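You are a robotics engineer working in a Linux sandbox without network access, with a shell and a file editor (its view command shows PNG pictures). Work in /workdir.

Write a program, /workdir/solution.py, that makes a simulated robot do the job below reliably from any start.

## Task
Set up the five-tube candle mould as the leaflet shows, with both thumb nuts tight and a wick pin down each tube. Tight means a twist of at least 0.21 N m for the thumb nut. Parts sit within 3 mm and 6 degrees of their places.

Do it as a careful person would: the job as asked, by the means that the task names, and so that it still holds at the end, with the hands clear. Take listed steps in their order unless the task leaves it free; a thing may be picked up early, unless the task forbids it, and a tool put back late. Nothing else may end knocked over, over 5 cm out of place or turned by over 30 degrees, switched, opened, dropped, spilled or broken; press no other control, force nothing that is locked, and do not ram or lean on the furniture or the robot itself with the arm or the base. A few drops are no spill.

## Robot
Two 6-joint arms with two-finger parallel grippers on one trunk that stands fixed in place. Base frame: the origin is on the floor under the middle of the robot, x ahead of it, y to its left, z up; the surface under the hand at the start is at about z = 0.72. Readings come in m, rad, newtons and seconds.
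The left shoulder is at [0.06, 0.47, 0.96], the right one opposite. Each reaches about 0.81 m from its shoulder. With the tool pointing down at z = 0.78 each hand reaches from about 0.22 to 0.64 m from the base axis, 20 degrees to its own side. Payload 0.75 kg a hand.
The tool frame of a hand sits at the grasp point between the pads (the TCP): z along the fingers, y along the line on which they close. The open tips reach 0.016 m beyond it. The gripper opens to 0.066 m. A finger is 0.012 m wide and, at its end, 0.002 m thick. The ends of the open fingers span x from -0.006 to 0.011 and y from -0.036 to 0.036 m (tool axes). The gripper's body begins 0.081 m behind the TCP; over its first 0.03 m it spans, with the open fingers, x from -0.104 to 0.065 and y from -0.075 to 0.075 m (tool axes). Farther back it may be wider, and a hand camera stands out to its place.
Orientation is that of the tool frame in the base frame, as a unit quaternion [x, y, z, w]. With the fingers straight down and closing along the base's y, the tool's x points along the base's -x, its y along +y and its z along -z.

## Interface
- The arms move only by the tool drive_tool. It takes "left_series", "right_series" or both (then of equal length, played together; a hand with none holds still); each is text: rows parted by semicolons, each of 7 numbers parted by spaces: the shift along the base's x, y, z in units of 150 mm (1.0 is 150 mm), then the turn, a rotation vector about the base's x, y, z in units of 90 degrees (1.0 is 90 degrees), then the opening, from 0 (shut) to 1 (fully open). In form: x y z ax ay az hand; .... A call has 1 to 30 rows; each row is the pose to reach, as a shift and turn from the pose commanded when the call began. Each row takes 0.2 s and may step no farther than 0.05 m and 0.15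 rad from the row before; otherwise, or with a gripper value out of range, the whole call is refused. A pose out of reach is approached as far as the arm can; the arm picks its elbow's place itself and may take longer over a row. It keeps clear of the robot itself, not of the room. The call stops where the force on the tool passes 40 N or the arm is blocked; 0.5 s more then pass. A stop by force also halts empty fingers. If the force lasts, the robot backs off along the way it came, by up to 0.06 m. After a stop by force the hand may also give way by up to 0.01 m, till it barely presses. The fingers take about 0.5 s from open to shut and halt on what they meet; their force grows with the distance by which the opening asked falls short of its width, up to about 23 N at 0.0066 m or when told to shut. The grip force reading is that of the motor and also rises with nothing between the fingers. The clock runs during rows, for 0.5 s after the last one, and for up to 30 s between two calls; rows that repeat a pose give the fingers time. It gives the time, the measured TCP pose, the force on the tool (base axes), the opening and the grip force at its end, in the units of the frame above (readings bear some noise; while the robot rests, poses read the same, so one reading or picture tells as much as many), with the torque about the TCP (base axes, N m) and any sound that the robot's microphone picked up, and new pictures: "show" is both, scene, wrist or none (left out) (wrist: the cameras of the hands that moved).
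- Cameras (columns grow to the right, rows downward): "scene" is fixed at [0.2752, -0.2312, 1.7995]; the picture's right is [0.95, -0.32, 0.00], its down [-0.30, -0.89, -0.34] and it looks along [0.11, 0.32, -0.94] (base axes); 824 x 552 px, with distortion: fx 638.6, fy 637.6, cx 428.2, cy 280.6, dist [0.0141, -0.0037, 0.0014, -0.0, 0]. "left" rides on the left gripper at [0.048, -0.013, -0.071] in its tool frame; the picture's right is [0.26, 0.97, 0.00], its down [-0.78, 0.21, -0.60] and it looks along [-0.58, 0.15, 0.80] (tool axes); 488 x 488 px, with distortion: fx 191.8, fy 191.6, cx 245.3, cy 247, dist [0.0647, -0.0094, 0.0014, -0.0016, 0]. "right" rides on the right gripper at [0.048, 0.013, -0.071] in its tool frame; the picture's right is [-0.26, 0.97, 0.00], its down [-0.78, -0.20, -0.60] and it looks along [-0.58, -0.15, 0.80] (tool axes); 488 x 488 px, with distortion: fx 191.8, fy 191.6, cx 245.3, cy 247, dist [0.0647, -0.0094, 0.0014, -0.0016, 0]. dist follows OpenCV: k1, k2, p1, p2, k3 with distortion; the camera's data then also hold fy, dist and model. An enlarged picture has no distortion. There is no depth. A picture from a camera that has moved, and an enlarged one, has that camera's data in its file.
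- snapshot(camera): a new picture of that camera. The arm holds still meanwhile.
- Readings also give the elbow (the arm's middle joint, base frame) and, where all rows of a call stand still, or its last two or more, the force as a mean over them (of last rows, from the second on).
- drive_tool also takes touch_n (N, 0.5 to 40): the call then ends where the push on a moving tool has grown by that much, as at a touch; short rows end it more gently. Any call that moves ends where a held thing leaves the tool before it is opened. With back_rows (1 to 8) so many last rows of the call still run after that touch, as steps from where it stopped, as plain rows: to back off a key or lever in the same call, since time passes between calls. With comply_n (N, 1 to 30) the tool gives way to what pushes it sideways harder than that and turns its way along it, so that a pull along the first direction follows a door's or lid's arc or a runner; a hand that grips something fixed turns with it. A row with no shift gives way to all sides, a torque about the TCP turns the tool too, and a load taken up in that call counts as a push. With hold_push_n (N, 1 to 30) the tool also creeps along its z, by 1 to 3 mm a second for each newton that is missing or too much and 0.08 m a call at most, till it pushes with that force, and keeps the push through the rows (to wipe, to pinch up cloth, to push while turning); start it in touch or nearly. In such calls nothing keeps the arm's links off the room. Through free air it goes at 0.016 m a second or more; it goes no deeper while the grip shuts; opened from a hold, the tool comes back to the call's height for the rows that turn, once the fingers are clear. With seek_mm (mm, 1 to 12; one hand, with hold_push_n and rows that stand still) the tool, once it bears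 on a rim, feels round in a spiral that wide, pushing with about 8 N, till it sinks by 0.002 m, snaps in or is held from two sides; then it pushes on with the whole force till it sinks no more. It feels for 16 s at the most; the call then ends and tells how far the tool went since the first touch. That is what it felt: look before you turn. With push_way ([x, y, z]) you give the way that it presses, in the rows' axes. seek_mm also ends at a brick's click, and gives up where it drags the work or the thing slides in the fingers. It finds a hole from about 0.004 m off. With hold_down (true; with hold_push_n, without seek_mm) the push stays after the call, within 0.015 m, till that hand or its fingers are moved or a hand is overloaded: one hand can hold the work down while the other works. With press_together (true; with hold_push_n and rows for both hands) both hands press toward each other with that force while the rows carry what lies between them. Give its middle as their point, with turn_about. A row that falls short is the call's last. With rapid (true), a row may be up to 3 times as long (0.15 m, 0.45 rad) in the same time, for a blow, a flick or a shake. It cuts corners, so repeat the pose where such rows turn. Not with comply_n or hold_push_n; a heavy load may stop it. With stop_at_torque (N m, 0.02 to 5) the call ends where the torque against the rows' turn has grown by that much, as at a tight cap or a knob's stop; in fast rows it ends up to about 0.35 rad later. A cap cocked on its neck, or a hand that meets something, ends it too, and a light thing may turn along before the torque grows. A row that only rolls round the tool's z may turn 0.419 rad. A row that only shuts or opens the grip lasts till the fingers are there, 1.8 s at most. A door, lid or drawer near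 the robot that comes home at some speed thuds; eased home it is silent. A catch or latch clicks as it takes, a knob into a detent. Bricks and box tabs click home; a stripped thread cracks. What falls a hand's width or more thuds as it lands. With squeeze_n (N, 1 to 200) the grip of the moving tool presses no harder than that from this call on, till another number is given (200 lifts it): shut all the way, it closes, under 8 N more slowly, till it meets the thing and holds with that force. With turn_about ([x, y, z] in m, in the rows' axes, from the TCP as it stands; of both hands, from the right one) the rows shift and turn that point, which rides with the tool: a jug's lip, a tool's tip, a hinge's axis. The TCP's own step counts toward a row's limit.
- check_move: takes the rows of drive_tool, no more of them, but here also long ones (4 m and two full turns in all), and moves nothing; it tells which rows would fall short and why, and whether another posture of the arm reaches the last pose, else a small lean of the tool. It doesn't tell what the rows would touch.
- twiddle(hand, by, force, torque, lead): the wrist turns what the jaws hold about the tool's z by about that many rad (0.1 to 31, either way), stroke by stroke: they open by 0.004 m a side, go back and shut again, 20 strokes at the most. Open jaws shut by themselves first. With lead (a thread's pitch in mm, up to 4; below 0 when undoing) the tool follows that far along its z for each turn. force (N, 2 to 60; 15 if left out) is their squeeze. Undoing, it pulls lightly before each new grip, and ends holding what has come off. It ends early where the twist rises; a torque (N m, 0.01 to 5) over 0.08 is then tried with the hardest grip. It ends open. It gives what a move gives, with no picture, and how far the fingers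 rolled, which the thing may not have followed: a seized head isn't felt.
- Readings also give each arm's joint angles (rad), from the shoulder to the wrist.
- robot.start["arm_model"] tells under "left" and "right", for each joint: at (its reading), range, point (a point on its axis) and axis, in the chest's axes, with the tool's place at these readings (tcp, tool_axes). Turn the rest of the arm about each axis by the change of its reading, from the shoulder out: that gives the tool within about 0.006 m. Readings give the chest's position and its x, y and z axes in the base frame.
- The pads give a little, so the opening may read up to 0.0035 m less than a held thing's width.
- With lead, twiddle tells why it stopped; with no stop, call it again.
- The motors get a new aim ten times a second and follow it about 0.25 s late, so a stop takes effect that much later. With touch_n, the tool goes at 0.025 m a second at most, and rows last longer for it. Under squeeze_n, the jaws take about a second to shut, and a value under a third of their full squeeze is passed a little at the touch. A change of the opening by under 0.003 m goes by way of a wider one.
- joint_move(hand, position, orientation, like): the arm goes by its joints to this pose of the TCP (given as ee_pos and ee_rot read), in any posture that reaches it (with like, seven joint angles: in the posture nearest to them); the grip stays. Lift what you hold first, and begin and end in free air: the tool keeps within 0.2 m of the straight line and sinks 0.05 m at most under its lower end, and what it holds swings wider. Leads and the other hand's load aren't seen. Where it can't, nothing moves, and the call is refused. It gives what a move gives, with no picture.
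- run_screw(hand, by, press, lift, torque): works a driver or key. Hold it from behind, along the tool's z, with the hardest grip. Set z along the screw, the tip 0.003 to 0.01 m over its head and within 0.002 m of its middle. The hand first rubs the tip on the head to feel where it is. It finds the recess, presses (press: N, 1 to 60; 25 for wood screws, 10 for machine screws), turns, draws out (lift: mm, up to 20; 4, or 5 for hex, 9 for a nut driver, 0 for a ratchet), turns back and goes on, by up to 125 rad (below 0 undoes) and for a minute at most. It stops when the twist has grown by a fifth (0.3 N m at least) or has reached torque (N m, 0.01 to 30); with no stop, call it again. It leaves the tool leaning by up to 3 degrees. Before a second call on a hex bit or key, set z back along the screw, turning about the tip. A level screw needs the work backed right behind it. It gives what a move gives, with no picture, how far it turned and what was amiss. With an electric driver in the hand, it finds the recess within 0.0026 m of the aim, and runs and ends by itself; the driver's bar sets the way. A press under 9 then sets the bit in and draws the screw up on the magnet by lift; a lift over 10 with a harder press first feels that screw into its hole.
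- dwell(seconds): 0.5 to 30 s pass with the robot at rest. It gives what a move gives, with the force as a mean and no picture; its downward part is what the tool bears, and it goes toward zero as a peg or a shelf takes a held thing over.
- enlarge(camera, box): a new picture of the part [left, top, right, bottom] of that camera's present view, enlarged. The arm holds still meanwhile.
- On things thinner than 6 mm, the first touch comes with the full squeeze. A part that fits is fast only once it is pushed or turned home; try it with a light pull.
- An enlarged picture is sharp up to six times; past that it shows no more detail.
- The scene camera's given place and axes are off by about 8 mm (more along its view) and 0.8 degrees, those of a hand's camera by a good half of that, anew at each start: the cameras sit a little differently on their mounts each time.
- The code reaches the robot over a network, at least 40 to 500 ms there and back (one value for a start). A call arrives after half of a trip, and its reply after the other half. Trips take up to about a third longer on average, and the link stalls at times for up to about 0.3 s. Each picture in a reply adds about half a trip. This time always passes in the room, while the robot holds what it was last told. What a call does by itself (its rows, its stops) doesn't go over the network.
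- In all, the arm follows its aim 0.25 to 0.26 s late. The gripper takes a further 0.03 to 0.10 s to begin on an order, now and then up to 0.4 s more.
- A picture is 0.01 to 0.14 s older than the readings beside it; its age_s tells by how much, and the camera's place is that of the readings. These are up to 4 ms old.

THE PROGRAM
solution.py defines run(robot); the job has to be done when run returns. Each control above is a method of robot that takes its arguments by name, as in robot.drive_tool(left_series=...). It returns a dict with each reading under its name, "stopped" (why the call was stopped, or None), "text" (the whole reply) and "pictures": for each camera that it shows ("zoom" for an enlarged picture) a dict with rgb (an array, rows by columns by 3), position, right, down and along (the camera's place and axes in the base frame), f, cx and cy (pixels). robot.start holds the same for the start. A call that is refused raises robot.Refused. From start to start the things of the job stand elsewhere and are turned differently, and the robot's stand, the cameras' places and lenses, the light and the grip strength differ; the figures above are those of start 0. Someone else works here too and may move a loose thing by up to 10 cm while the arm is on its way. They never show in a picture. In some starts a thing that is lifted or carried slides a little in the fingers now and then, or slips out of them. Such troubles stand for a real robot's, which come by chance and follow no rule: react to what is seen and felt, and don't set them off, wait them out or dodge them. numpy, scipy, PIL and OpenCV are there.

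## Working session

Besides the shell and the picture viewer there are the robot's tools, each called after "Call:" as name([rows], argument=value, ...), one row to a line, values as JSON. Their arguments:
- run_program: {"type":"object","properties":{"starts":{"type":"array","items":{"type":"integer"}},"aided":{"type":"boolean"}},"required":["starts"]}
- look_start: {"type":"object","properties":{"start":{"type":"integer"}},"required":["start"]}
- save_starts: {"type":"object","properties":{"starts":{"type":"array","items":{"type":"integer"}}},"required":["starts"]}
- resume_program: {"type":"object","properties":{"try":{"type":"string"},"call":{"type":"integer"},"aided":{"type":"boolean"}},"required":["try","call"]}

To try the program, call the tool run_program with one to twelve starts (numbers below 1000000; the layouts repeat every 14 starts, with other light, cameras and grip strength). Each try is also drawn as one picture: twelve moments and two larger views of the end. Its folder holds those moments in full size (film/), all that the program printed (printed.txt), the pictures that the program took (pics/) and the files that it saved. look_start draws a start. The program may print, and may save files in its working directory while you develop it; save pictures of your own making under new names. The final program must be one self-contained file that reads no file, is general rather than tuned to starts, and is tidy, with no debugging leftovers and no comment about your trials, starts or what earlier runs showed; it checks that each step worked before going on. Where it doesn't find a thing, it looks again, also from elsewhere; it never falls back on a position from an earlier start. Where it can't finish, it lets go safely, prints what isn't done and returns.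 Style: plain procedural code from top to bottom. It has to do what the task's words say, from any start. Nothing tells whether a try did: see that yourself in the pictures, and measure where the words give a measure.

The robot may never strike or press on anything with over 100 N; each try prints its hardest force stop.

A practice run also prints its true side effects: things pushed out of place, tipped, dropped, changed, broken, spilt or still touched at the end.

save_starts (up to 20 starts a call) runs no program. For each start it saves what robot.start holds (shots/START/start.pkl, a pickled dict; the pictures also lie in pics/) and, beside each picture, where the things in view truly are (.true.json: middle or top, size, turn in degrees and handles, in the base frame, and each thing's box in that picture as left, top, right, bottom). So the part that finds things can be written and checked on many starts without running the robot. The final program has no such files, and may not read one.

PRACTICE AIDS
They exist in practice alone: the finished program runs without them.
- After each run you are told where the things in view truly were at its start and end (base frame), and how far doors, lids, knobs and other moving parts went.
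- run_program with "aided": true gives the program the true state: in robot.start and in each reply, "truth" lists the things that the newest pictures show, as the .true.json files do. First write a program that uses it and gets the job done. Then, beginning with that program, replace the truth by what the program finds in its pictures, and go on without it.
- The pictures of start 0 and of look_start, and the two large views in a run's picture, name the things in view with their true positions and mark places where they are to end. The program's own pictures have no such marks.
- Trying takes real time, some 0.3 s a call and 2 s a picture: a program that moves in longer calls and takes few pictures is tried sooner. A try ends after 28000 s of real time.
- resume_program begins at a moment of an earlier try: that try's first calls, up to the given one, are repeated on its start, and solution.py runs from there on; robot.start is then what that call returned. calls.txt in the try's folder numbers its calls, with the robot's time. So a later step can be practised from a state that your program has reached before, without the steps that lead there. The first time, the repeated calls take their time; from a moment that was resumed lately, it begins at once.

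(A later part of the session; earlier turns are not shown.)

```bash
cd /workdir && cat src/10_core.py src/20_shapes.py
```

```text
"""Set up the five-tube candle mould: seals, tubes, trough, wick bar, thumb nuts, wick pins.

The program calibrates both arms and all cameras on the mould base, finds each part by fitting
its edges to the pictures, and sets it in under the eye of the hand's camera.
Lengths are in mm, angles in rad, and poses are 4 x 4 matrices in the robot's base frame.
"""
import cv2
import numpy as np
from numpy.linalg import inv, norm
from scipy.ndimage import maximum_filter
from scipy.optimize import least_squares
from scipy.spatial import ConvexHull
from scipy.spatial.transform import Rotation

DEG = np.pi / 180
HANDS = ("left", "right")
SIDE = {"left": -1, "right": 1}
FULL_GAP, EMPTY_GAP = 66.0, 1.0
CLEAR_HEIGHT = 175.0
UP = np.array([0.0, 0.0, 1.0])

WORLD = {}   # the robot, its last readings, the table height, the scene camera's correction
ARM = {}     # for each hand: link lengths, calibration, what it was last told, what it holds
THINGS = []  # what is on the table: dicts with kind, pose and, once set in, slot


class Trouble(Exception):
    """A step did not work."""


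# ---------------------------------------------------------------- poses

def shift(x=0.0, y=0.0, z=0.0):
    p = np.stack(np.broadcast_arrays(x, y, z), -1)
    T = np.tile(np.eye(4), p.shape[:-1] + (1, 1))
    T[..., :3, 3] = p
    return T


def turn(axis, angle):
    i, j = {"x": (1, 2), "y": (2, 0), "z": (0, 1)}[axis]
    T = np.tile(np.eye(4), np.shape(angle) + (1, 1))
    T[..., i, i] = T[..., j, j] = np.cos(angle)
    T[..., j, i] = np.sin(angle)
    T[..., i, j] = -np.sin(angle)
    return T


def to_pose(x):
    """Pose from a shift and a rotation vector."""
    T = shift(*x[:3])
    T[:3, :3] = Rotation.from_rotvec(x[3:6]).as_matrix()
    return T


def to_vector(T):
    return np.r_[T[:3, 3], Rotation.from_matrix(T[:3, :3]).as_rotvec()]


def apply(T, points):
    return np.asarray(points, float) @ T[:3, :3].T + T[:3, 3]


def adjoint(T):
    A = np.zeros((6, 6))
    A[:3, :3] = A[3:, 3:] = T[:3, :3]
    A[:3, 3:] = np.cross(T[:3, 3], T[:3, :3].T).T
    return A


def spread(x, y, z, about_x, about_y, about_z, frame=np.eye(4)):
    """Covariance of a pose from deviations in mm and degrees, taken in a frame given in the part's own."""
    A = adjoint(frame) * [x, y, z, about_x * DEG, about_y * DEG, about_z * DEG]
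    return A @ A.T


def yaw_of(T):
    return np.arctan2(T[1, 0], T[0, 0])


def lean_of(T):
    return np.arccos(np.clip(T[2, 2], -1, 1))


def upright(T):
    return shift(*T[:3, 3]) @ turn("z", yaw_of(T))


# ---------------------------------------------------------------- kinematics

DOWN = turn("y", np.pi)
LINK_TO_TOOL = turn("y", np.pi / 2)
JOINT_LOW = np.array([-0.9, -0.9, 0.42, -1.6, 0.1, -2.95])
JOINT_HIGH = np.array([1.8, 1.21, 2.6, 1.6, 2.1, 2.95])


def links(hand, q):
    """Poses of the elbow, the wrist and the tool for joint angles q[..., 6]."""
    arm, s = ARM[hand], SIDE[hand]
    q = np.moveaxis(np.asarray(q, float), -1, 0)
    elbow = shift(*arm["shoulder"]) @ turn("z", s * q[0]) @ turn("y", q[1] + arm["crook"]) @ shift(z=arm["upper"])
    wrist = elbow @ turn("y", q[2] - arm["crook"] - np.pi / 2) @ shift(x=arm["fore"])
    tool = wrist @ turn("x", s * q[3]) @ turn("y", q[4]) @ turn("x", s * q[5]) @ shift(x=arm["hand"]) @ LINK_TO_TOOL
    return elbow, wrist, tool


def forward(hand, q):
    return links(hand, q)[2]


def inverse(hand, T):
    """Joint angles, elbow up, for tool poses T[..., 4, 4]."""
    arm, s = ARM[hand], SIDE[hand]
    a, b = arm["upper"], arm["fore"]
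    w = T[..., :3, 3] - T[..., :3, 2] * arm["hand"] - arm["shoulder"]
    d = np.clip(norm(w, axis=-1), 50, a + b - 1e-6)
    azimuth = np.arctan2(w[..., 1], w[..., 0])
    rise = np.arctan2(w[..., 2], norm(w[..., :2], axis=-1))
    q1 = np.pi / 2 - rise - np.arccos((a * a + d * d - b * b) / (2 * a * d)) - arm["crook"]
    q2 = np.pi - np.arccos((a * a + b * b - d * d) / (2 * a * b)) + arm["crook"]
    M = turn("y", np.pi / 2 - q1 - q2) @ turn("z", -azimuth) @ T @ LINK_TO_TOOL.T
    return np.stack([s * azimuth, q1, q2, s * np.arctan2(M[..., 1, 0], -M[..., 2, 0]),
                     np.arccos(np.clip(M[..., 0, 0], -1, 1)), s * np.arctan2(M[..., 0, 1], M[..., 0, 2])], -1)


def joint_room(hand, q):
    """How far true joint angles stay inside their range; negative where they leave it."""
    read = q - ARM[hand]["offset"]
    return np.minimum(read - JOINT_LOW, JOINT_HIGH - read).min(-1)


def jacobian(hand, q):
    """Motion of the tool, in its own axes, for a turn of each joint."""
    D = inv(forward(hand, q)) @ forward(hand, q + 1e-5 * np.eye(6))
    return np.array([D[:, 0, 3], D[:, 1, 3], D[:, 2, 3], D[:, 2, 1], D[:, 0, 2], D[:, 1, 0]]) / 1e-5


# ---------------------------------------------------------------- shapes of the parts
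# A shape has edges (rows of point and direction), round walls, whose outline depends on the
# viewpoint, and convex solids that hide what lies behind them. Its origin is under its middle.

SOCKETS = (-80, -40, 0, 40, 80)
POSTS = (-120, 120)


def ring(x, z, r, n, y=0.0):
    a = (np.arange(n) + 0.5) * 2 * np.pi / n
    return np.c_[x + r * np.cos(a), y + r * np.sin(a), np.full(n, z), -np.sin(a), np.cos(a), np.zeros(n)]


def segment(a, b, n):
    a, d = np.array(a, float), np.subtract(b, a)
    return np.c_[a + np.outer((np.arange(n) + 0.5) / n, d), np.tile(d / norm(d), (n, 1))]


def rectangle(x, y, z, corner, n_long, n_short):
    return np.vstack([segment((corner - x, s * y, z), (x - corner, s * y, z), n_long) for s in (1, -1)]
                     + [segment((s * x, corner - y, z), (s * x, y - corner, z), n_short) for s in (1, -1)])


def dodecagon(z, r):
    corners = [(r * np.cos(a), r * np.sin(a), z) for a in (np.arange(13) + 0.5) * np.pi / 6]
    return np.vstack([segment(a, b, 4) for a, b in zip(corners, corners[1:])])


def hull(points):
    return np.unique(ConvexHull(points).equations.round(5), axis=0)


def slab(x0, x1, y0, y1, z0, z1, corner=0.0):
    return hull([(x + sx * a, y + sy * b, z) for x, sx in ((x0, 1), (x1, -1)) for y, sy in ((y0, 1), (y1, -1))
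                 for z in (z0, z1) for a, b in ((corner, 0), (0, corner))])


def cone(x, z0, z1, r0, r1):
    return hull([(x + r * np.cos(a), r * np.sin(a), z) for z, r in ((z0, r0), (z1, r1))
                 for a in np.arange(16) * np.pi / 8])


def shape(edges, walls, solids, **more):
    return dict(more, edges=np.vstack(edges), walls=[(x, 0, *rest) for x, *rest in walls], solids=solids)


def merged(parts):
    """One shape from pairs of an upright part's kind and pose."""
    form = {"edges": np.zeros((0, 6)), "walls": [], "solids": []}
    for kind, T in parts:
        edges, (dx, dy, dz) = SHAPES[kind]["edges"], T[:3, 3]
        form["edges"] = np.vstack([form["edges"], np.c_[apply(T, edges[:, :3]), edges[:, 3:] @ T[:3, :3].T]])
        form["walls"] += [(x + dx, y + dy, z0 + dz, z1 + dz, r, n) for x, y, z0, z1, r, n in SHAPES[kind]["walls"]]
        form["solids"] += [planes @ inv(T) for planes in SHAPES[kind]["solids"]]
    return form


SHAPES = {
    "base": shape(
        [ring(x, 17.05, 14.38, 40) for x in SOCKETS] + [ring(x, 102.65, 7.42, 20) for x in POSTS]
        + [ring(x, 148, 3.0, 16) for x in POSTS]
        + [rectangle(139.44, 39.44, 17.15, 7, 50, 14), rectangle(140, 40, 2.3, 7, 24, 8)],
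        [(x, 19, 101, 7.35, 14) for x in POSTS] + [(x, 105, 146, 3.8, 14) for x in POSTS],
        [slab(-139.4, 139.4, -39.4, 39.4, 0, 17, 4)] + [cone(x, 5, 102.6, 7.3, 7.3) for x in POSTS]
        + [cone(x, 50, 147, 3.75, 3.75) for x in POSTS]),
    "seal": shape(
        [ring(0, 30, 7.96, 24), ring(0, 30, 8.6, 24), ring(0, 17.95, 13, 48), ring(0, 0.95, 13, 48)],
        [(0, 2, 17, 13, 8), (0, 20, 25, 9.8, 4)],
        [cone(0, 0, 17.9, 13, 13), cone(0, 5, 25, 9.8, 9.8), cone(0, 25, 30, 9.8, 8.6)]),
    "tube": shape(
        [ring(0, 80, 10.68, 40), ring(0, 80, 11.63, 40), ring(0, 0.4, 12, 40)],
        [(0, 2, 78, 11.95, 24)],
        [cone(0, 0, 79.8, 11.9, 11.9)],
        bore=(ring(0, 0.2, 10.55, 40), 80, 10.2)),
    "trough": shape(
        [ring(x, 10, 10.68, 32) for x in SOCKETS] + [ring(x, 10, 4.2, 24) for x in POSTS]
        + [rectangle(134.8, 24, 0.7, 6, 30, 8), rectangle(101.7, 23.75, 21.8, 4, 30, 8), rectangle(99, 20.25, 21.9, 1, 30, 8)]
        + [segment((s * 134.6, -18, 10), (s * 134.6, 18, 10), 10) for s in (1, -1)]
        + [segment((s * 106, t * 23.65, 10), (s * 129, t * 23.65, 10), 6) for s in (1, -1) for t in (1, -1)],
        [],
        [slab(-134.6, 134.6, -23.6, 23.6, 0, 10, 3), slab(-101.7, 101.7, 20.3, 23.7, 1, 21.8),
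         slab(-101.7, 101.7, -23.7, -20.3, 1, 21.8), slab(99, 101.7, -22, 22, 1, 21.8), slab(-101.7, -99, -22, 22, 1, 21.8)]),
    "bar": shape(
        [ring(x, 22, 4.42, 24) for x in SOCKETS] + [ring(x, 22, 4.2, 24) for x in POSTS]
        + [ring(x, 0.3, 8.95, 20) for x in POSTS] + [ring(x, 0, 4.2, 16) for x in POSTS]
        + [ring(x, 14, 2.2, 12) for x in SOCKETS] + [rectangle(131.6, 8.76, 22, 4, 50, 5), rectangle(132, 9, 14.9, 4, 24, 2)],
        [],
        [slab(-131.7, 131.7, -8.7, 8.7, 14, 22, 2)] + [cone(x, 0, 15, 8.9, 8.9) for x in POSTS]),
    "nut": shape(
        [ring(0, 14, 4.4, 24), dodecagon(14, 13.6), dodecagon(4.3, 14), ring(0, 0, 4.4, 16), ring(0, 0, 7, 24)],
        [(0, 5, 13, 13.8, 4)],
        [cone(0, 4, 14, 13.4, 13.4), cone(0, 0, 5, 7, 7)]),
    "pin": shape(
        [ring(0, 123, 5.2, 16), ring(0, 121.8, 6.4, 24), ring(0, 105.5, 6.3, 24), ring(0, 1, 1.35, 40)],
        [(0, 106, 121, 6.4, 8), (0, 24, 104, 1.45, 20), (0, 2, 24, 1.45, 14)],
        [cone(0, 105, 121.8, 6.25, 6.25), cone(0, 1, 106, 1.45, 1.45)]),
    "rack": shape(
        [ring(28 * i, 20, 13.4, 32, 28 * (-1) ** (i + 1)) for i in range(-2, 3)]
        + [rectangle(79.7, 54.7, 20, 4, 30, 20), rectangle(80, 55, 0.4, 4, 16, 10)],
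        [],
        [slab(-79.7, 79.7, -54.7, 54.7, 0, 20, 2)]),
    "block": shape(
        [ring(25 * i, 46, 2.6, 6, 25 * (-1) ** (i + 1)) for i in range(-2, 3)]
        + [rectangle(70, 45, 46, 4, 30, 20), rectangle(70, 45, 0.4, 4, 16, 10)],
        [],
        [slab(-70, 70, -45, 45, 0, 46, 2)]),
    "cup": shape(
        [ring(0, 35, 27.7, 48), ring(0, 35, 26.2, 48), ring(0, 0.5, 27.7, 48)],
        [(0, 2, 33, 27.7, 12)],
        [cone(0, 0, 35, 27.7, 27.7)]),
}


def box_corners(x0, x1, y, z0, z1):
    return [(x, s * y, z) for x in (x0, x1) for s in (1, -1) for z in (z0, z1)]


def hand_pieces(gap):
    """Corners of the convex pieces of a hand in its tool frame: four of the fingers, then the body."""
    pieces = []
    for s in (1, -1):
        tip = [(x, s * (gap / 2 + y), 16) for x in (-4, 9) for y in (0, 2.5)]
        waist = [(x, s * (gap / 2 + y), -32) for x in (-22, 20) for y in (2, 25)]
        root = [(x, s * (gap / 2 + y), z) for x in (-28, 28) for y in (3, 27) for z in (-45, -62)]
        pieces += [tip + waist, waist + root]
    return pieces + [box_corners(-23, 23, 75, -100, -70), box_corners(-36, 36, 75, -106, -96),
                     box_corners(44, 66, 26, -112, -70), box_corners(-104, -55, 23, -130, -81),
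                     box_corners(-55, 44, 32, -200, -100)]


def fingertips(gap):
    """The outline of the fingertips as their own camera sees it."""
    edges = []
    for s in (1, -1):
        outer, back, corner, heel, inner = ((x, s * (gap / 2 + y), z) for x, y, z in (
            (8.25, 1.75, 16), (13.4, 13.3, -10), (8.25, -0.1, 16), (-1.65, -0.1, 16), (-10.8, 2.45, -10)))
        edges += [segment(outer, back, 20), segment(corner, heel, 10), segment(heel, inner, 20)]
    return shape(edges, [], [])
```

```bash
cd /workdir && cat src/30_fit.py src/40_robot.py src/45_move.py
```

```text
# ---------------------------------------------------------------- fitting shapes to pictures
# A picture is a dict with rgb, f, centre, pose (of the camera) and screens (what of the robot is in view).

def project(pic, points):
    Q = apply(inv(pic["pose"]), points)
    return Q[..., :2] / np.maximum(Q[..., 2:], 1.0) * pic["f"] + pic["centre"]


def onto_plane(pic, pixels, z):
    pixels = np.asarray(pixels, float)
    rays = np.concatenate([(pixels - pic["centre"]) / pic["f"], np.ones_like(pixels[..., :1])], -1) @ pic["pose"][:3, :3].T
    eye = pic["pose"][:3, 3]
    return eye + rays * (z - eye[2]) / np.minimum(rays[..., 2:], -1e-3)


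def in_frame(pic, pixels, margin=3):
    return ((pixels > margin) & (pixels < np.array(pic["rgb"].shape[1::-1]) - 1 - margin)).all(-1)


def outline(form, eye):
    edges = [form["edges"]]
    for x, y, z0, z1, r, n in form["walls"]:
        d = eye[:2] - [x, y]
        for a in np.arctan2(d[1], d[0]) + np.array([1, -1]) * np.arccos(min(1, r / norm(d))):
            u, v = x + r * np.cos(a), y + r * np.sin(a)
            edges.append(segment((u, v, z0), (u, v, z1), n))
    return np.vstack(edges)


def hidden(points, eye, solids, margin):
    """Which points have a solid, grown by margin, between them and the eye."""
    out = np.zeros(len(points), bool)
    for planes in solids:
        a = points @ planes[:, :3].T + planes[:, 3] - margin
        b = planes[:, :3] @ eye + planes[:, 3] - margin
        t = a / np.where(a == b, 1e-9, a - b)
        out |= np.where(a > b, t, 0).max(1, initial=0) < np.where(a < b, t, 1).min(1, initial=1)
    return out


def through_bore(form, eye):
    """What the eye sees of the far end of a hollow shape."""
    edges, top, radius = form.get("bore", (np.zeros((0, 6)), 1, 0))
    return edges[norm(edges[:, :2] + (eye[:2] - edges[:, :2]) * top / max(eye[2], 1), axis=1) < radius]


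def visible_edges(pic, form, T, others=()):
    eye = pic["pose"][:3, 3]
    local_eye = apply(inv(T), eye)
    edges = outline(form, local_eye)
    edges = np.vstack([edges[~hidden(edges[:, :3], local_eye, form["solids"], -0.15)], through_bore(form, local_eye)])
    edges = edges[in_frame(pic, project(pic, apply(T, edges[:, :3])))]
    for pose, solids, margin in pic["screens"] + [(t["pose"], SHAPES[t["kind"]]["solids"], 0.6) for t in others]:
        edges = edges[~hidden(apply(inv(pose) @ T, edges[:, :3]), apply(inv(pose), eye), solids, margin)]
    return edges


def edge_pixels(pic, edges, T):
    """Where the edge points fall in the picture, and the edges' normals there."""
    at = project(pic, apply(T, edges[:, :3]))
    along = project(pic, apply(T, edges[:, :3] + 0.01 * edges[:, 3:])) - at
    along /= norm(along, axis=1, keepdims=True) + 1e-12
    return at, np.c_[along[:, 1], -along[:, 0]]


def edge_jacobian(pic, edges, T, normals):
    """Motion of the edge points along the given picture directions for a change of the pose."""
    M = inv(pic["pose"]) @ T
    Q = apply(M, edges[:, :3])
    normals = np.broadcast_to(normals, (len(Q), 2))
    g = (np.c_[normals, -(normals * Q[:, :2]).sum(1) / Q[:, 2]] * pic["f"] / Q[:, 2:]) @ M[:3, :3]
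    return np.c_[g, np.cross(edges[:, :3], g)]


def edge_candidates(pic, at, normals, reach):
    """Offsets and strengths (0 to 1) of the colour steps along each normal."""
    if "smooth" not in pic:
        pic["smooth"] = cv2.GaussianBlur(pic["rgb"].astype("f4"), (0, 0), 0.6)
    s = np.arange(-reach - 1, reach + 1.01, 0.5)
    line = at[:, None] + s[None, :, None] * normals[:, None]
    aside = np.c_[-normals[:, 1], normals[:, 0]][:, None]
    colour = sum(cv2.remap(pic["smooth"], (line + k * aside).astype("f4"), None, cv2.INTER_LINEAR,
                           borderMode=cv2.BORDER_REPLICATE) for k in (-1.5, 0, 1.5)) / 3
    slope = norm(colour[:, 2:] - colour[:, :-2], axis=2)
    before, here, after = slope[:, :-2], slope[:, 1:-1], slope[:, 2:]
    peak = (here > before) & (here >= after) & (here > 4)
    offset = s[2:-2] + np.where(peak, 0.25 * (before - after) / np.minimum(before - 2 * here + after, -1e-6), 0)
    return offset, np.where(peak, here / (here + 12), 0)


def refine(pics, form, T, prior, cov, others=(), widths=(3, 2, 1.3, 0.9)):
    """Pull a pose onto the nearest edges. Gives the pose, its score (0 to 1) and what the pictures tell of it."""
    seen = [(pic, visible_edges(pic, form, T, others)) for pic in pics]
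    seen = [(pic, edges) for pic, edges in seen if len(edges)]
    count = sum(len(edges) for _, edges in seen)
    if count < 12:
        return {"pose": T, "score": 0.0, "count": count, "info": np.zeros((6, 6))}
    stiffness = inv(cov)
    pic, edges = seen[0]
    shape_doubt = 0.13 * pic["f"] / np.median(norm(apply(inv(pic["pose"]) @ T, edges[:, :3]), axis=1))
    for width in np.hypot(widths, shape_doubt):
        rows = []
        for pic, edges in seen:
            at, normals = edge_pixels(pic, edges, T)
            rows.append(edge_candidates(pic, at, normals, np.ceil(2.5 * width)) + (edge_jacobian(pic, edges, T, normals),))
        offset, strength, J = (np.vstack(column) for column in zip(*rows))
        x, away = np.zeros(6), to_vector(inv(prior) @ T)
        for _ in range(5):
            match = strength * np.exp(-0.5 * ((offset - (J @ x)[:, None]) / width) ** 2)
            best = (np.arange(count), match.argmax(1))
            weighted = J.T * match[best] / (2 * width) ** 2
            x = np.linalg.solve(weighted @ J + stiffness, weighted @ offset[best] - stiffness @ away)
        T = T @ to_pose(x)
    return {"pose": T, "score": match[best].mean(), "count": count, "info": weighted @ J}


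def edge_directions(rgb, blur):
    """For each pixel the doubled angle of its edge as a vector, short where the edge is faint."""
    smooth = cv2.GaussianBlur(rgb.astype("f4"), (0, 0), 0.8)
    gx, gy = cv2.Sobel(smooth, -1, 1, 0) / 8, cv2.Sobel(smooth, -1, 0, 1) / 8
    field = np.dstack([(gx * gx - gy * gy).sum(2), 2 * (gx * gy).sum(2)])
    return cv2.GaussianBlur(field / (norm(field, axis=2, keepdims=True) + 50), (0, 0), blur)


def fit(pics, form, prior, cov, others=(), draws=24):
    """Search the poses that cov allows about the prior in the first picture, and refine the best in all."""
    pic = pics[0]
    edges = visible_edges(pic, form, prior, others)
    expected = len(edges)
    if expected < 12:
        return refine(pics, form, prior, prior, cov, others)
    edges = edges[::1 + expected // 200]
    slide = np.array([edge_jacobian(pic, edges, prior, axis).mean(0) for axis in np.eye(2)])
    slide_cov = slide @ cov @ slide.T
    gain = cov @ slide.T @ inv(slide_cov)
    reach = np.clip(3.5 * np.sqrt(np.diag(slide_cov)) // 3, 1, 30)
    grid = 3 * np.stack(np.meshgrid(*(np.arange(-r, r + 1) for r in reach)), -1).reshape(-1, 2)
    grid = grid[((grid @ inv(slide_cov + np.eye(2))) * grid).sum(1) < 14]
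    at = edge_pixels(pic, edges, prior)[0]
    low = np.maximum(at.min(0) - 3 * reach - 30, 0).astype(int)
    high = (at.max(0) + 3 * reach + 30).astype(int)
    field = edge_directions(pic["rgb"][low[1]:high[1], low[0]:high[0]], 1.8)
    random, root, guesses = np.random.default_rng(0), np.linalg.cholesky(cov), []
    for i in range(draws):
        x = root @ random.normal(size=6) * min(i / 6, 1.2)
        T = prior @ to_pose(x - gain @ slide @ x)
        at, n = edge_pixels(pic, edges, T)
        found = cv2.remap(field, (grid[:, None] + at - low).astype("f4"), None, cv2.INTER_NEAREST)
        votes = found[..., 0] @ (n[:, 0] ** 2 - n[:, 1] ** 2) + found[..., 1] @ (2 * n[:, 0] * n[:, 1])
        guesses.append((votes.max(), T, at + grid[votes.argmax()]))
    starts = [prior]
    for _, T, target in sorted(guesses, key=lambda g: -g[0])[:max(2, draws // 4)]:
        for _ in range(3):
            J = np.vstack([edge_jacobian(pic, edges, T, axis) for axis in np.eye(2)]) / 8
            miss = (target - project(pic, apply(T, edges[:, :3]))).T.ravel() / 8
            T = T @ to_pose(np.linalg.solve(J.T @ J + inv(cov), J.T @ miss - inv(cov) @ to_vector(inv(prior) @ T)))
        starts.append(T)
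    results = [refine([pic], form, T, prior, cov, others, (4, 2.5, 1.5, 1.1)) for T in starts]
    for r in results:
        away = to_vector(inv(prior) @ r["pose"])
        r["merit"] = r["score"] * min(1, r["count"] / expected + 0.1) - 0.002 * away @ inv(cov) @ away
    return refine(pics, form, max(results, key=lambda r: r["merit"])["pose"], prior, cov, others)


# ---------------------------------------------------------------- readings and pictures

def call(control, **arguments):
    reply = getattr(WORLD["robot"], control)(**arguments)
    WORLD["readings"].update(reply)
    return reply


def camera_pose(data):
    T = shift(*np.array(data["position"]) * 1000)
    T[:3, :3] = Rotation.from_matrix(np.c_[data["right"], data["down"], data["along"]]).as_matrix()
    return T


def read_joints(hand):
    """The motors' angles, sharpened by the finer reading of the tool's position."""
    readings = WORLD["readings"]
    q = np.delete(readings[hand + "_joint angles"], 2)
    T = shift(*np.array(readings[hand + "_ee_pos"]) * 1000)
    T[:3, :3] = Rotation.from_quat(readings[hand + "_ee_rot"]).as_matrix()
    weight = np.array([20, 20, 20, 1500, 1500, 1500])
    J = jacobian(hand, q) * weight[:, None]
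    return q + np.linalg.solve(J.T @ J + 2500 ** 2 * np.eye(6), J.T @ (to_vector(inv(forward(hand, q)) @ T) * weight))


def joints(hand):
    """The calibrated joint angles."""
    return read_joints(hand) + ARM[hand]["offset"]


def tool_pose(hand):
    return forward(hand, joints(hand))


def hand_camera(hand, read):
    arm = ARM[hand]
    return forward(hand, read + arm["offset"]) @ arm["mount"] @ arm["remount"]


def finger_gap(hand):
    return WORLD["readings"][hand + "_finger_gap"] * 1000


def set_up(robot):
    start = robot.start
    THINGS.clear()
    WORLD.clear()
    WORLD.update(robot=robot, readings=dict(start), table=720.0, scene=camera_pose(start["pictures"]["scene"]),
                 lost=[], setbacks=0, random=np.random.default_rng(0))
    chest = np.round(start["chest position"], 3) * 1000
    for hand in HANDS:
        model = start["arm_model"][hand]
        shoulder, elbow, wrist, tcp = (np.array(p) * 1000 + chest for p in
                                       (model["point"][1], model["point"][3], model["point"][5], model["tcp"]))
        upper = elbow - shoulder
        outward = turn("z", SIDE[hand] * model["at"][0])[:3, 0]
        arm = ARM[hand] = {"shoulder": shoulder, "upper": norm(upper), "fore": norm(wrist - elbow),
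                           "hand": norm(tcp - wrist), "crook": np.arctan2(upper @ outward, upper[2]) - model["at"][1],
                           "offset": np.zeros(6), "remount": np.eye(4), "slack": np.zeros(6),
                           "gap": FULL_GAP, "held": None, "parked": False}
        arm["aim"] = read_joints(hand)
        arm["mount"] = inv(forward(hand, arm["aim"])) @ camera_pose(start["pictures"][hand])


def limb(a, b, radius):
    corners = radius * np.array([(x, y, z) for x in (-1, 1) for y in (-1, 1) for z in (-1, 1)])
    return hull(np.vstack([a + corners, b + corners]))


def robot_screens(camera):
    """The parts of the robot that may hide something from a camera, as pose, solids and margin."""
    screens = []
    for hand in HANDS:
        elbow, wrist, tool = links(hand, joints(hand))
        solids = [hull(piece) for piece in hand_pieces(finger_gap(hand))]
        if camera == hand:
            screens.append((tool, solids[:4], 1.2))
        else:
            limbs = [limb(elbow[:3, 3], wrist[:3, 3], 32), limb(ARM[hand]["shoulder"], elbow[:3, 3], 36)]
            screens += [(tool, solids, 4), (np.eye(4), limbs, 4)]
    return screens


def enlarged(camera, box):
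    data = call("enlarge", camera=camera, box=[int(round(v)) for v in box])["pictures"]["zoom"]
    pic = {"rgb": data["rgb"], "f": data["f"], "centre": np.array([data["cx"], data["cy"]]) - 0.5,
           "pose": WORLD["scene"], "screens": robot_screens(camera)}
    if camera in HANDS:
        arm = ARM[camera]
        pic["read"] = inverse(camera, camera_pose(data) @ inv(arm["mount"]))
        pic["tool"] = forward(camera, pic["read"] + arm["offset"])
        pic["pose"] = hand_camera(camera, pic["read"])
    return pic


def lens_pixels(camera, points):
    """Where points lie in a camera's plain picture, and that picture's size."""
    lens = WORLD["robot"].start["pictures"][camera]
    pose = WORLD["scene"] if camera == "scene" else hand_camera(camera, read_joints(camera))
    Q = apply(inv(pose), points)
    xy = np.clip(Q[:, :2] / np.maximum(Q[:, 2:], 1.0), -1.4, 1.4)
    k1, k2 = lens.get("dist", (0, 0))[:2]
    r2 = (xy ** 2).sum(1, keepdims=True)
    return xy * (1 + k1 * r2 + k2 * r2 ** 2) * lens["f"] + [lens["cx"], lens["cy"]], np.array(lens["rgb"].shape[1::-1])


def look_at(camera, points, margin):
    """A picture enlarged as far as it still shows the points with margin mm round them."""
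    around = margin * np.vstack([np.eye(3), -np.eye(3)])
    pixels, size = lens_pixels(camera, (np.reshape(points, (-1, 1, 3)) + around).reshape(-1, 3))
    pixels = np.clip(pixels, 0, size)
    half = size / 2 * np.clip((np.ptp(pixels, axis=0) / size).max(), 1 / 6, 1.0 if camera == "scene" else 0.72)
    middle = np.clip((pixels.min(0) + pixels.max(0)) / 2, half, size - half)
    return enlarged(camera, np.r_[middle - half, middle + half])


def points_of(kind, T):
    return apply(T, outline(SHAPES[kind], np.array([0.0, 500.0, 0.0]))[:, :3])


def mosaic(camera, points, across):
    """One sharp picture of the points, joined from enlarged tiles that are brought to one exposure."""
    pixels, size = lens_pixels(camera, points)
    plain = call("snapshot", camera=camera)["pictures"][camera]["rgb"]
    span, tiles = size / across * 1.1, []
    for cell in np.unique(pixels * across // size, axis=0):
        if ((cell >= 0) & (cell < across)).all():
            corner = cell / (across - 1) * (size - span)
            left, top, right, bottom = np.r_[corner, corner + span].astype(int)
            tile = enlarged(camera, (left, top, right, bottom))
            gain = np.median(plain[top:bottom, left:right]) / max(np.median(tile["rgb"]), 1)
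            tiles.append(dict(tile, rgb=cv2.convertScaleAbs(tile["rgb"], alpha=gain)))
    return joined(tiles)


def joined(tiles):
    f = np.mean([t["f"] for t in tiles])
    low = np.min([-t["centre"] * f / t["f"] for t in tiles], 0)
    high = np.max([(t["rgb"].shape[1::-1] - t["centre"]) * f / t["f"] for t in tiles], 0)
    size = tuple(int(v) for v in high - low)
    rgb = np.zeros(size[::-1] + (3,), np.uint8)
    for t in tiles:
        M = np.c_[np.eye(2) * f / t["f"], -t["centre"] * f / t["f"] - low]
        covered = cv2.warpAffine(np.ones(t["rgb"].shape[:2], np.uint8), M, size, flags=cv2.INTER_NEAREST) > 0
        rgb[covered] = cv2.warpAffine(t["rgb"], M, size, flags=cv2.INTER_CUBIC, borderMode=cv2.BORDER_REPLICATE)[covered]
    return dict(tiles[-1], rgb=rgb, f=f, centre=-low)


# ---------------------------------------------------------------- moving
# The joints sag under the arm's weight and stick within a band about their command. Each arm keeps
# "aim", the motor angles it should now have, and "slack", the side of that band each joint is on.

def droop(hand, q):
    """How far each joint's command must lead against gravity, and half the width of its friction band."""
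    elbow, wrist, tool = links(hand, np.vstack([q, q + 1e-4 * np.eye(6)]))
    energy = 9.81e-3 * (0.9 * elbow[:, 2, 3] + 0.41 * wrist[:, 2, 3] + 0.75 * (tool @ [-20, 0, -110, 1])[:, 2])
    load = (energy[1:] - energy[0]) / 1e-4
    return (np.array([0, 2.5 * load[1] - 2, -10.5, 12 * load[3], 11 * load[4], 0]) / 1000,
            np.array([4, 2.5 + 1.25 * abs(load[1]), 5.2, 1.2, 0.8, 3]) / 1000)


def aimed_pose(hand):
    return forward(hand, ARM[hand]["aim"] + ARM[hand]["offset"])


def take_bearings(hand):
    """Reckon the next move from where the arm is read to be."""
    ARM[hand]["aim"] = read_joints(hand)


def drive(hand, path, **options):
    """Run through a series of joint angles. Gives why the robot stopped short, or None."""
    arm = ARM[hand]
    commands = []
    for q in np.vstack([arm["aim"], path - arm["offset"]]):
        arm["slack"] = np.clip(arm["slack"] + (q - arm["aim"]) / 0.0005, -1, 1)
        arm["aim"] = q
        lead, band = droop(hand, q)
        commands.append(forward(hand, q + lead + arm["slack"] * band))
    for first in range(0, len(path), 30):
        origin, rows = commands[first], []
        for T in commands[first + 1:first + 31]:
            row = np.r_[(T - origin)[:3, 3] / 150, to_vector(T @ inv(origin))[3:] / (np.pi / 2), arm["gap"] / FULL_GAP]
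            rows.append(" ".join("%.6f" % v for v in row))
        stopped = call("drive_tool", **{hand + "_series": "; ".join(rows)}, **options)["stopped"]
        if arm["held"] and finger_gap(hand) < EMPTY_GAP:
            thing, arm["held"] = arm["held"], None
            forget(thing)
            raise Trouble("the %s has left the fingers" % thing["kind"])
        if stopped:
            take_bearings(hand)
            return stopped
    return None


def eased(rows):
    """Fractions of a way that would take so many rows at full pace, with a gentle start and end."""
    n = int(np.ceil(rows + 1e-6))
    steps = np.r_[0.4, np.ones(n - 1), 0.5, 0.15] if n > 1 else np.ones(1)
    return np.cumsum(steps) / steps.sum()


def slide(hand, goal, pace, **options):
    """Move the tool in a straight line, pace mm a row."""
    start = aimed_pose(hand)
    way = to_vector(inv(start) @ goal)
    poses = [start @ to_pose(way * s) for s in eased(max(norm(way[:3]) / pace, norm(way[3:]) / 0.08))]
    return drive(hand, inverse(hand, np.array(poses)), **options)


def go(hand, goal, pace=25):
    """A straight move through free air."""
    for near_enough in (9, 18):
        take_bearings(hand)
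        stopped = slide(hand, goal, pace)
        if stopped:
            raise Trouble("the %s arm was stopped: %s" % (hand, stopped))
        if norm((goal - tool_pose(hand))[:3, 3]) < near_enough:
            return
    raise Trouble("the %s arm is held back" % hand)


def level_miss(tool, goal, points):
    return (apply(goal, points) - apply(tool, points))[:, :2]


def height_over(hand, goal, points):
    return (apply(tool_pose(hand), points) - apply(goal, points))[:, 2].mean()


def wrist_turn(hand, q, points, wanted):
    """The turn of the wrist joints alone that moves points of the tool sideways as wanted."""
    J = np.array([level_miss(forward(hand, q), T, points).ravel() for T in forward(hand, q + 1e-4 * np.eye(6)[3:])]) / 1e-4
    return np.r_[0, 0, 0, np.linalg.solve(J @ J.T + np.diag([400, 400, 4000]), J @ np.ravel(wanted))]


def step_down(hand, goal, points, height, within):
    """Sink to a height over the goal while the wrist, whose joints stick least, keeps points of the tool in line."""
    take_bearings(hand)
    q = joints(hand)
    miss = level_miss(forward(hand, q), goal, points)
    if norm(miss, axis=1).max() > within:
        q += 0.85 * wrist_turn(hand, q, points, miss)
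    tool = forward(hand, q)
    drop = (apply(tool, points) - apply(goal, points))[:, 2].mean() - height
    return slide(hand, shift(z=0 if -2.4 < drop < 0.7 else -drop) @ tool, 4)


def way_out(tool):
    """Upward within the plane between the fingers, for each tool pose."""
    way = UP - tool[..., 2:3, 1] * tool[..., :3, 1]
    return way / norm(way, axis=-1, keepdims=True)


def line_up(hand, goal, points, height, within, way=UP):
    """Come down to a height over the goal, with points of the tool straight over their places."""
    for back in (10, 5):
        go(hand, shift(*UP * height + way * back) @ goal, 8)
        if norm(level_miss(tool_pose(hand), goal, points).mean(0)) < 1.8:
            break
    bent = 0.0
    for i in range(30):
        miss = norm(level_miss(tool_pose(hand), goal, points), axis=1).max()
        above = height_over(hand, goal, points) - height
        if miss < within * (1 + i / 10) and above < 1.2 + i / 15:
            return
        step_down(hand, goal, points, height + np.clip(above, 0, min(miss, 2)) * (i < 4), 0.8 * within)
        bent = max(bent + (tool_pose(hand) - aimed_pose(hand))[2, 3] - 1, 0)
        if bent > 9:
            break
    raise Trouble("the %s hand does not get to its place" % hand)


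def wiggle(hand, points, radius):
    """Move points of the tool once round a small circle; the second of two lags, so that the part also swivels."""
    take_bearings(hand)
    q = joints(hand)
    path = []
    for i, size in enumerate(radius * np.r_[0.5, np.ones(9), 0.5, 0]):
        angles = i * np.pi / 4 + radius * (1 + np.arange(len(points)))
        path.append(q + wrist_turn(hand, q, points, size * np.c_[np.cos(angles), np.sin(angles)]))
    return drive(hand, np.array(path))


def lower(hand, goal, points, free=(0, 0)):
    """Ease down to the goal, faster between the free heights, and wiggle where the part catches.

    The soft arm presses with about 1 N for each mm that it is bent. Gives the height reached.
    """
    height, bent, radius = height_over(hand, goal, points), 0.0, 1.5
    while height > -8 and (bent < 4 or height > 2.2 and radius < 5):
        if bent < 4:
            step = 12 if free[0] + 12 < height < free[1] and bent < 1.5 else min(4, 6 - bent)
            stopped = step_down(hand, goal, points, height - step, 0.7 if bent < 1.5 else np.inf)
        else:
            step, stopped = 0, wiggle(hand, points, radius)
            radius += 0.7
        sunk = height - height_over(hand, goal, points)
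        height, bent = height - sunk, max(bent + step - sunk, 0)
        if sunk > 2.5:
            bent, radius = min(bent, max(step - sunk, 0)), 1.5
        if stopped:
            break
    return height


def grip(hand, gap, **options):
    """Set the fingers' opening, and give the opening that they reach."""
    arm = ARM[hand]
    arm["gap"] = min(gap, FULL_GAP)
    drive(hand, np.tile(arm["aim"] + arm["offset"], (2, 1)), **options)
    return finger_gap(hand)


def lowest(poses, gap, load=()):
    """Height over the table of the lowest point of a hand and its load, for each tool pose."""
    points = np.vstack(hand_pieces(gap) + [np.reshape(load, (-1, 3))])
    return (poses[..., 2, :3] @ points.T).min(-1) + poses[..., 2, 3] - WORLD["table"]


def raised(poses, gap, load=()):
    """The tool poses, lifted as far as needed to pass over everything on the table."""
    return shift(z=np.maximum(CLEAR_HEIGHT - lowest(poses, gap, load), 0)) @ poses


def load_points(hand):
    held = ARM[hand]["held"]
    return points_of(held["kind"], held["in_hand"]) if held else ()


def rise(hand):
    if ARM[hand]["gap"] == 0 and not ARM[hand]["held"]:
        grip(hand, finger_gap(hand) + 10)
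    now = tool_pose(hand)
    goal = raised(now, ARM[hand]["gap"], load_points(hand))
    if goal[2, 3] > now[2, 3] + 6:
        go(hand, goal)


def travel(hand, goal):
    """Rise clear, and swing to the goal or to the clear pose straight above it."""
    ARM[hand]["parked"] = False
    rise(hand)
    take_bearings(hand)
    gap, load = ARM[hand]["gap"], load_points(hand)
    start, end = joints(hand), inverse(hand, raised(goal, gap, load))
    path = inverse(hand, raised(forward(hand, np.linspace(start, end, 60)), gap, load))
    path = np.vstack([start, np.clip(path, JOINT_LOW + ARM[hand]["offset"], JOINT_HIGH + ARM[hand]["offset"])])
    poses = forward(hand, path)
    steps = np.array([to_vector(D) for D in inv(poses[:-1]) @ poses[1:]])
    rows = np.r_[0, np.cumsum(np.maximum(norm(steps[:, :3], axis=1) / 28, norm(steps[:, 3:], axis=1) / 0.1))]
    at = eased(rows[-1]) * rows[-1]
    stopped = drive(hand, np.array([np.interp(at, rows, angles) for angles in path.T]).T)
    if stopped:
        raise Trouble("the %s arm was stopped: %s" % (hand, stopped))


def park(hand):
    """Fold the arm in, out of the scene camera's way; a loaded hand stays over the table."""
    if not ARM[hand]["parked"]:
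        if ARM[hand]["held"]:
            travel(hand, shift(280, -400 * SIDE[hand], 950) @ DOWN)
        else:
            travel(hand, shift(60, -200 * SIDE[hand], 1000) @ turn("z", SIDE[hand] * np.pi / 2) @ DOWN)
        ARM[hand]["parked"] = True
```

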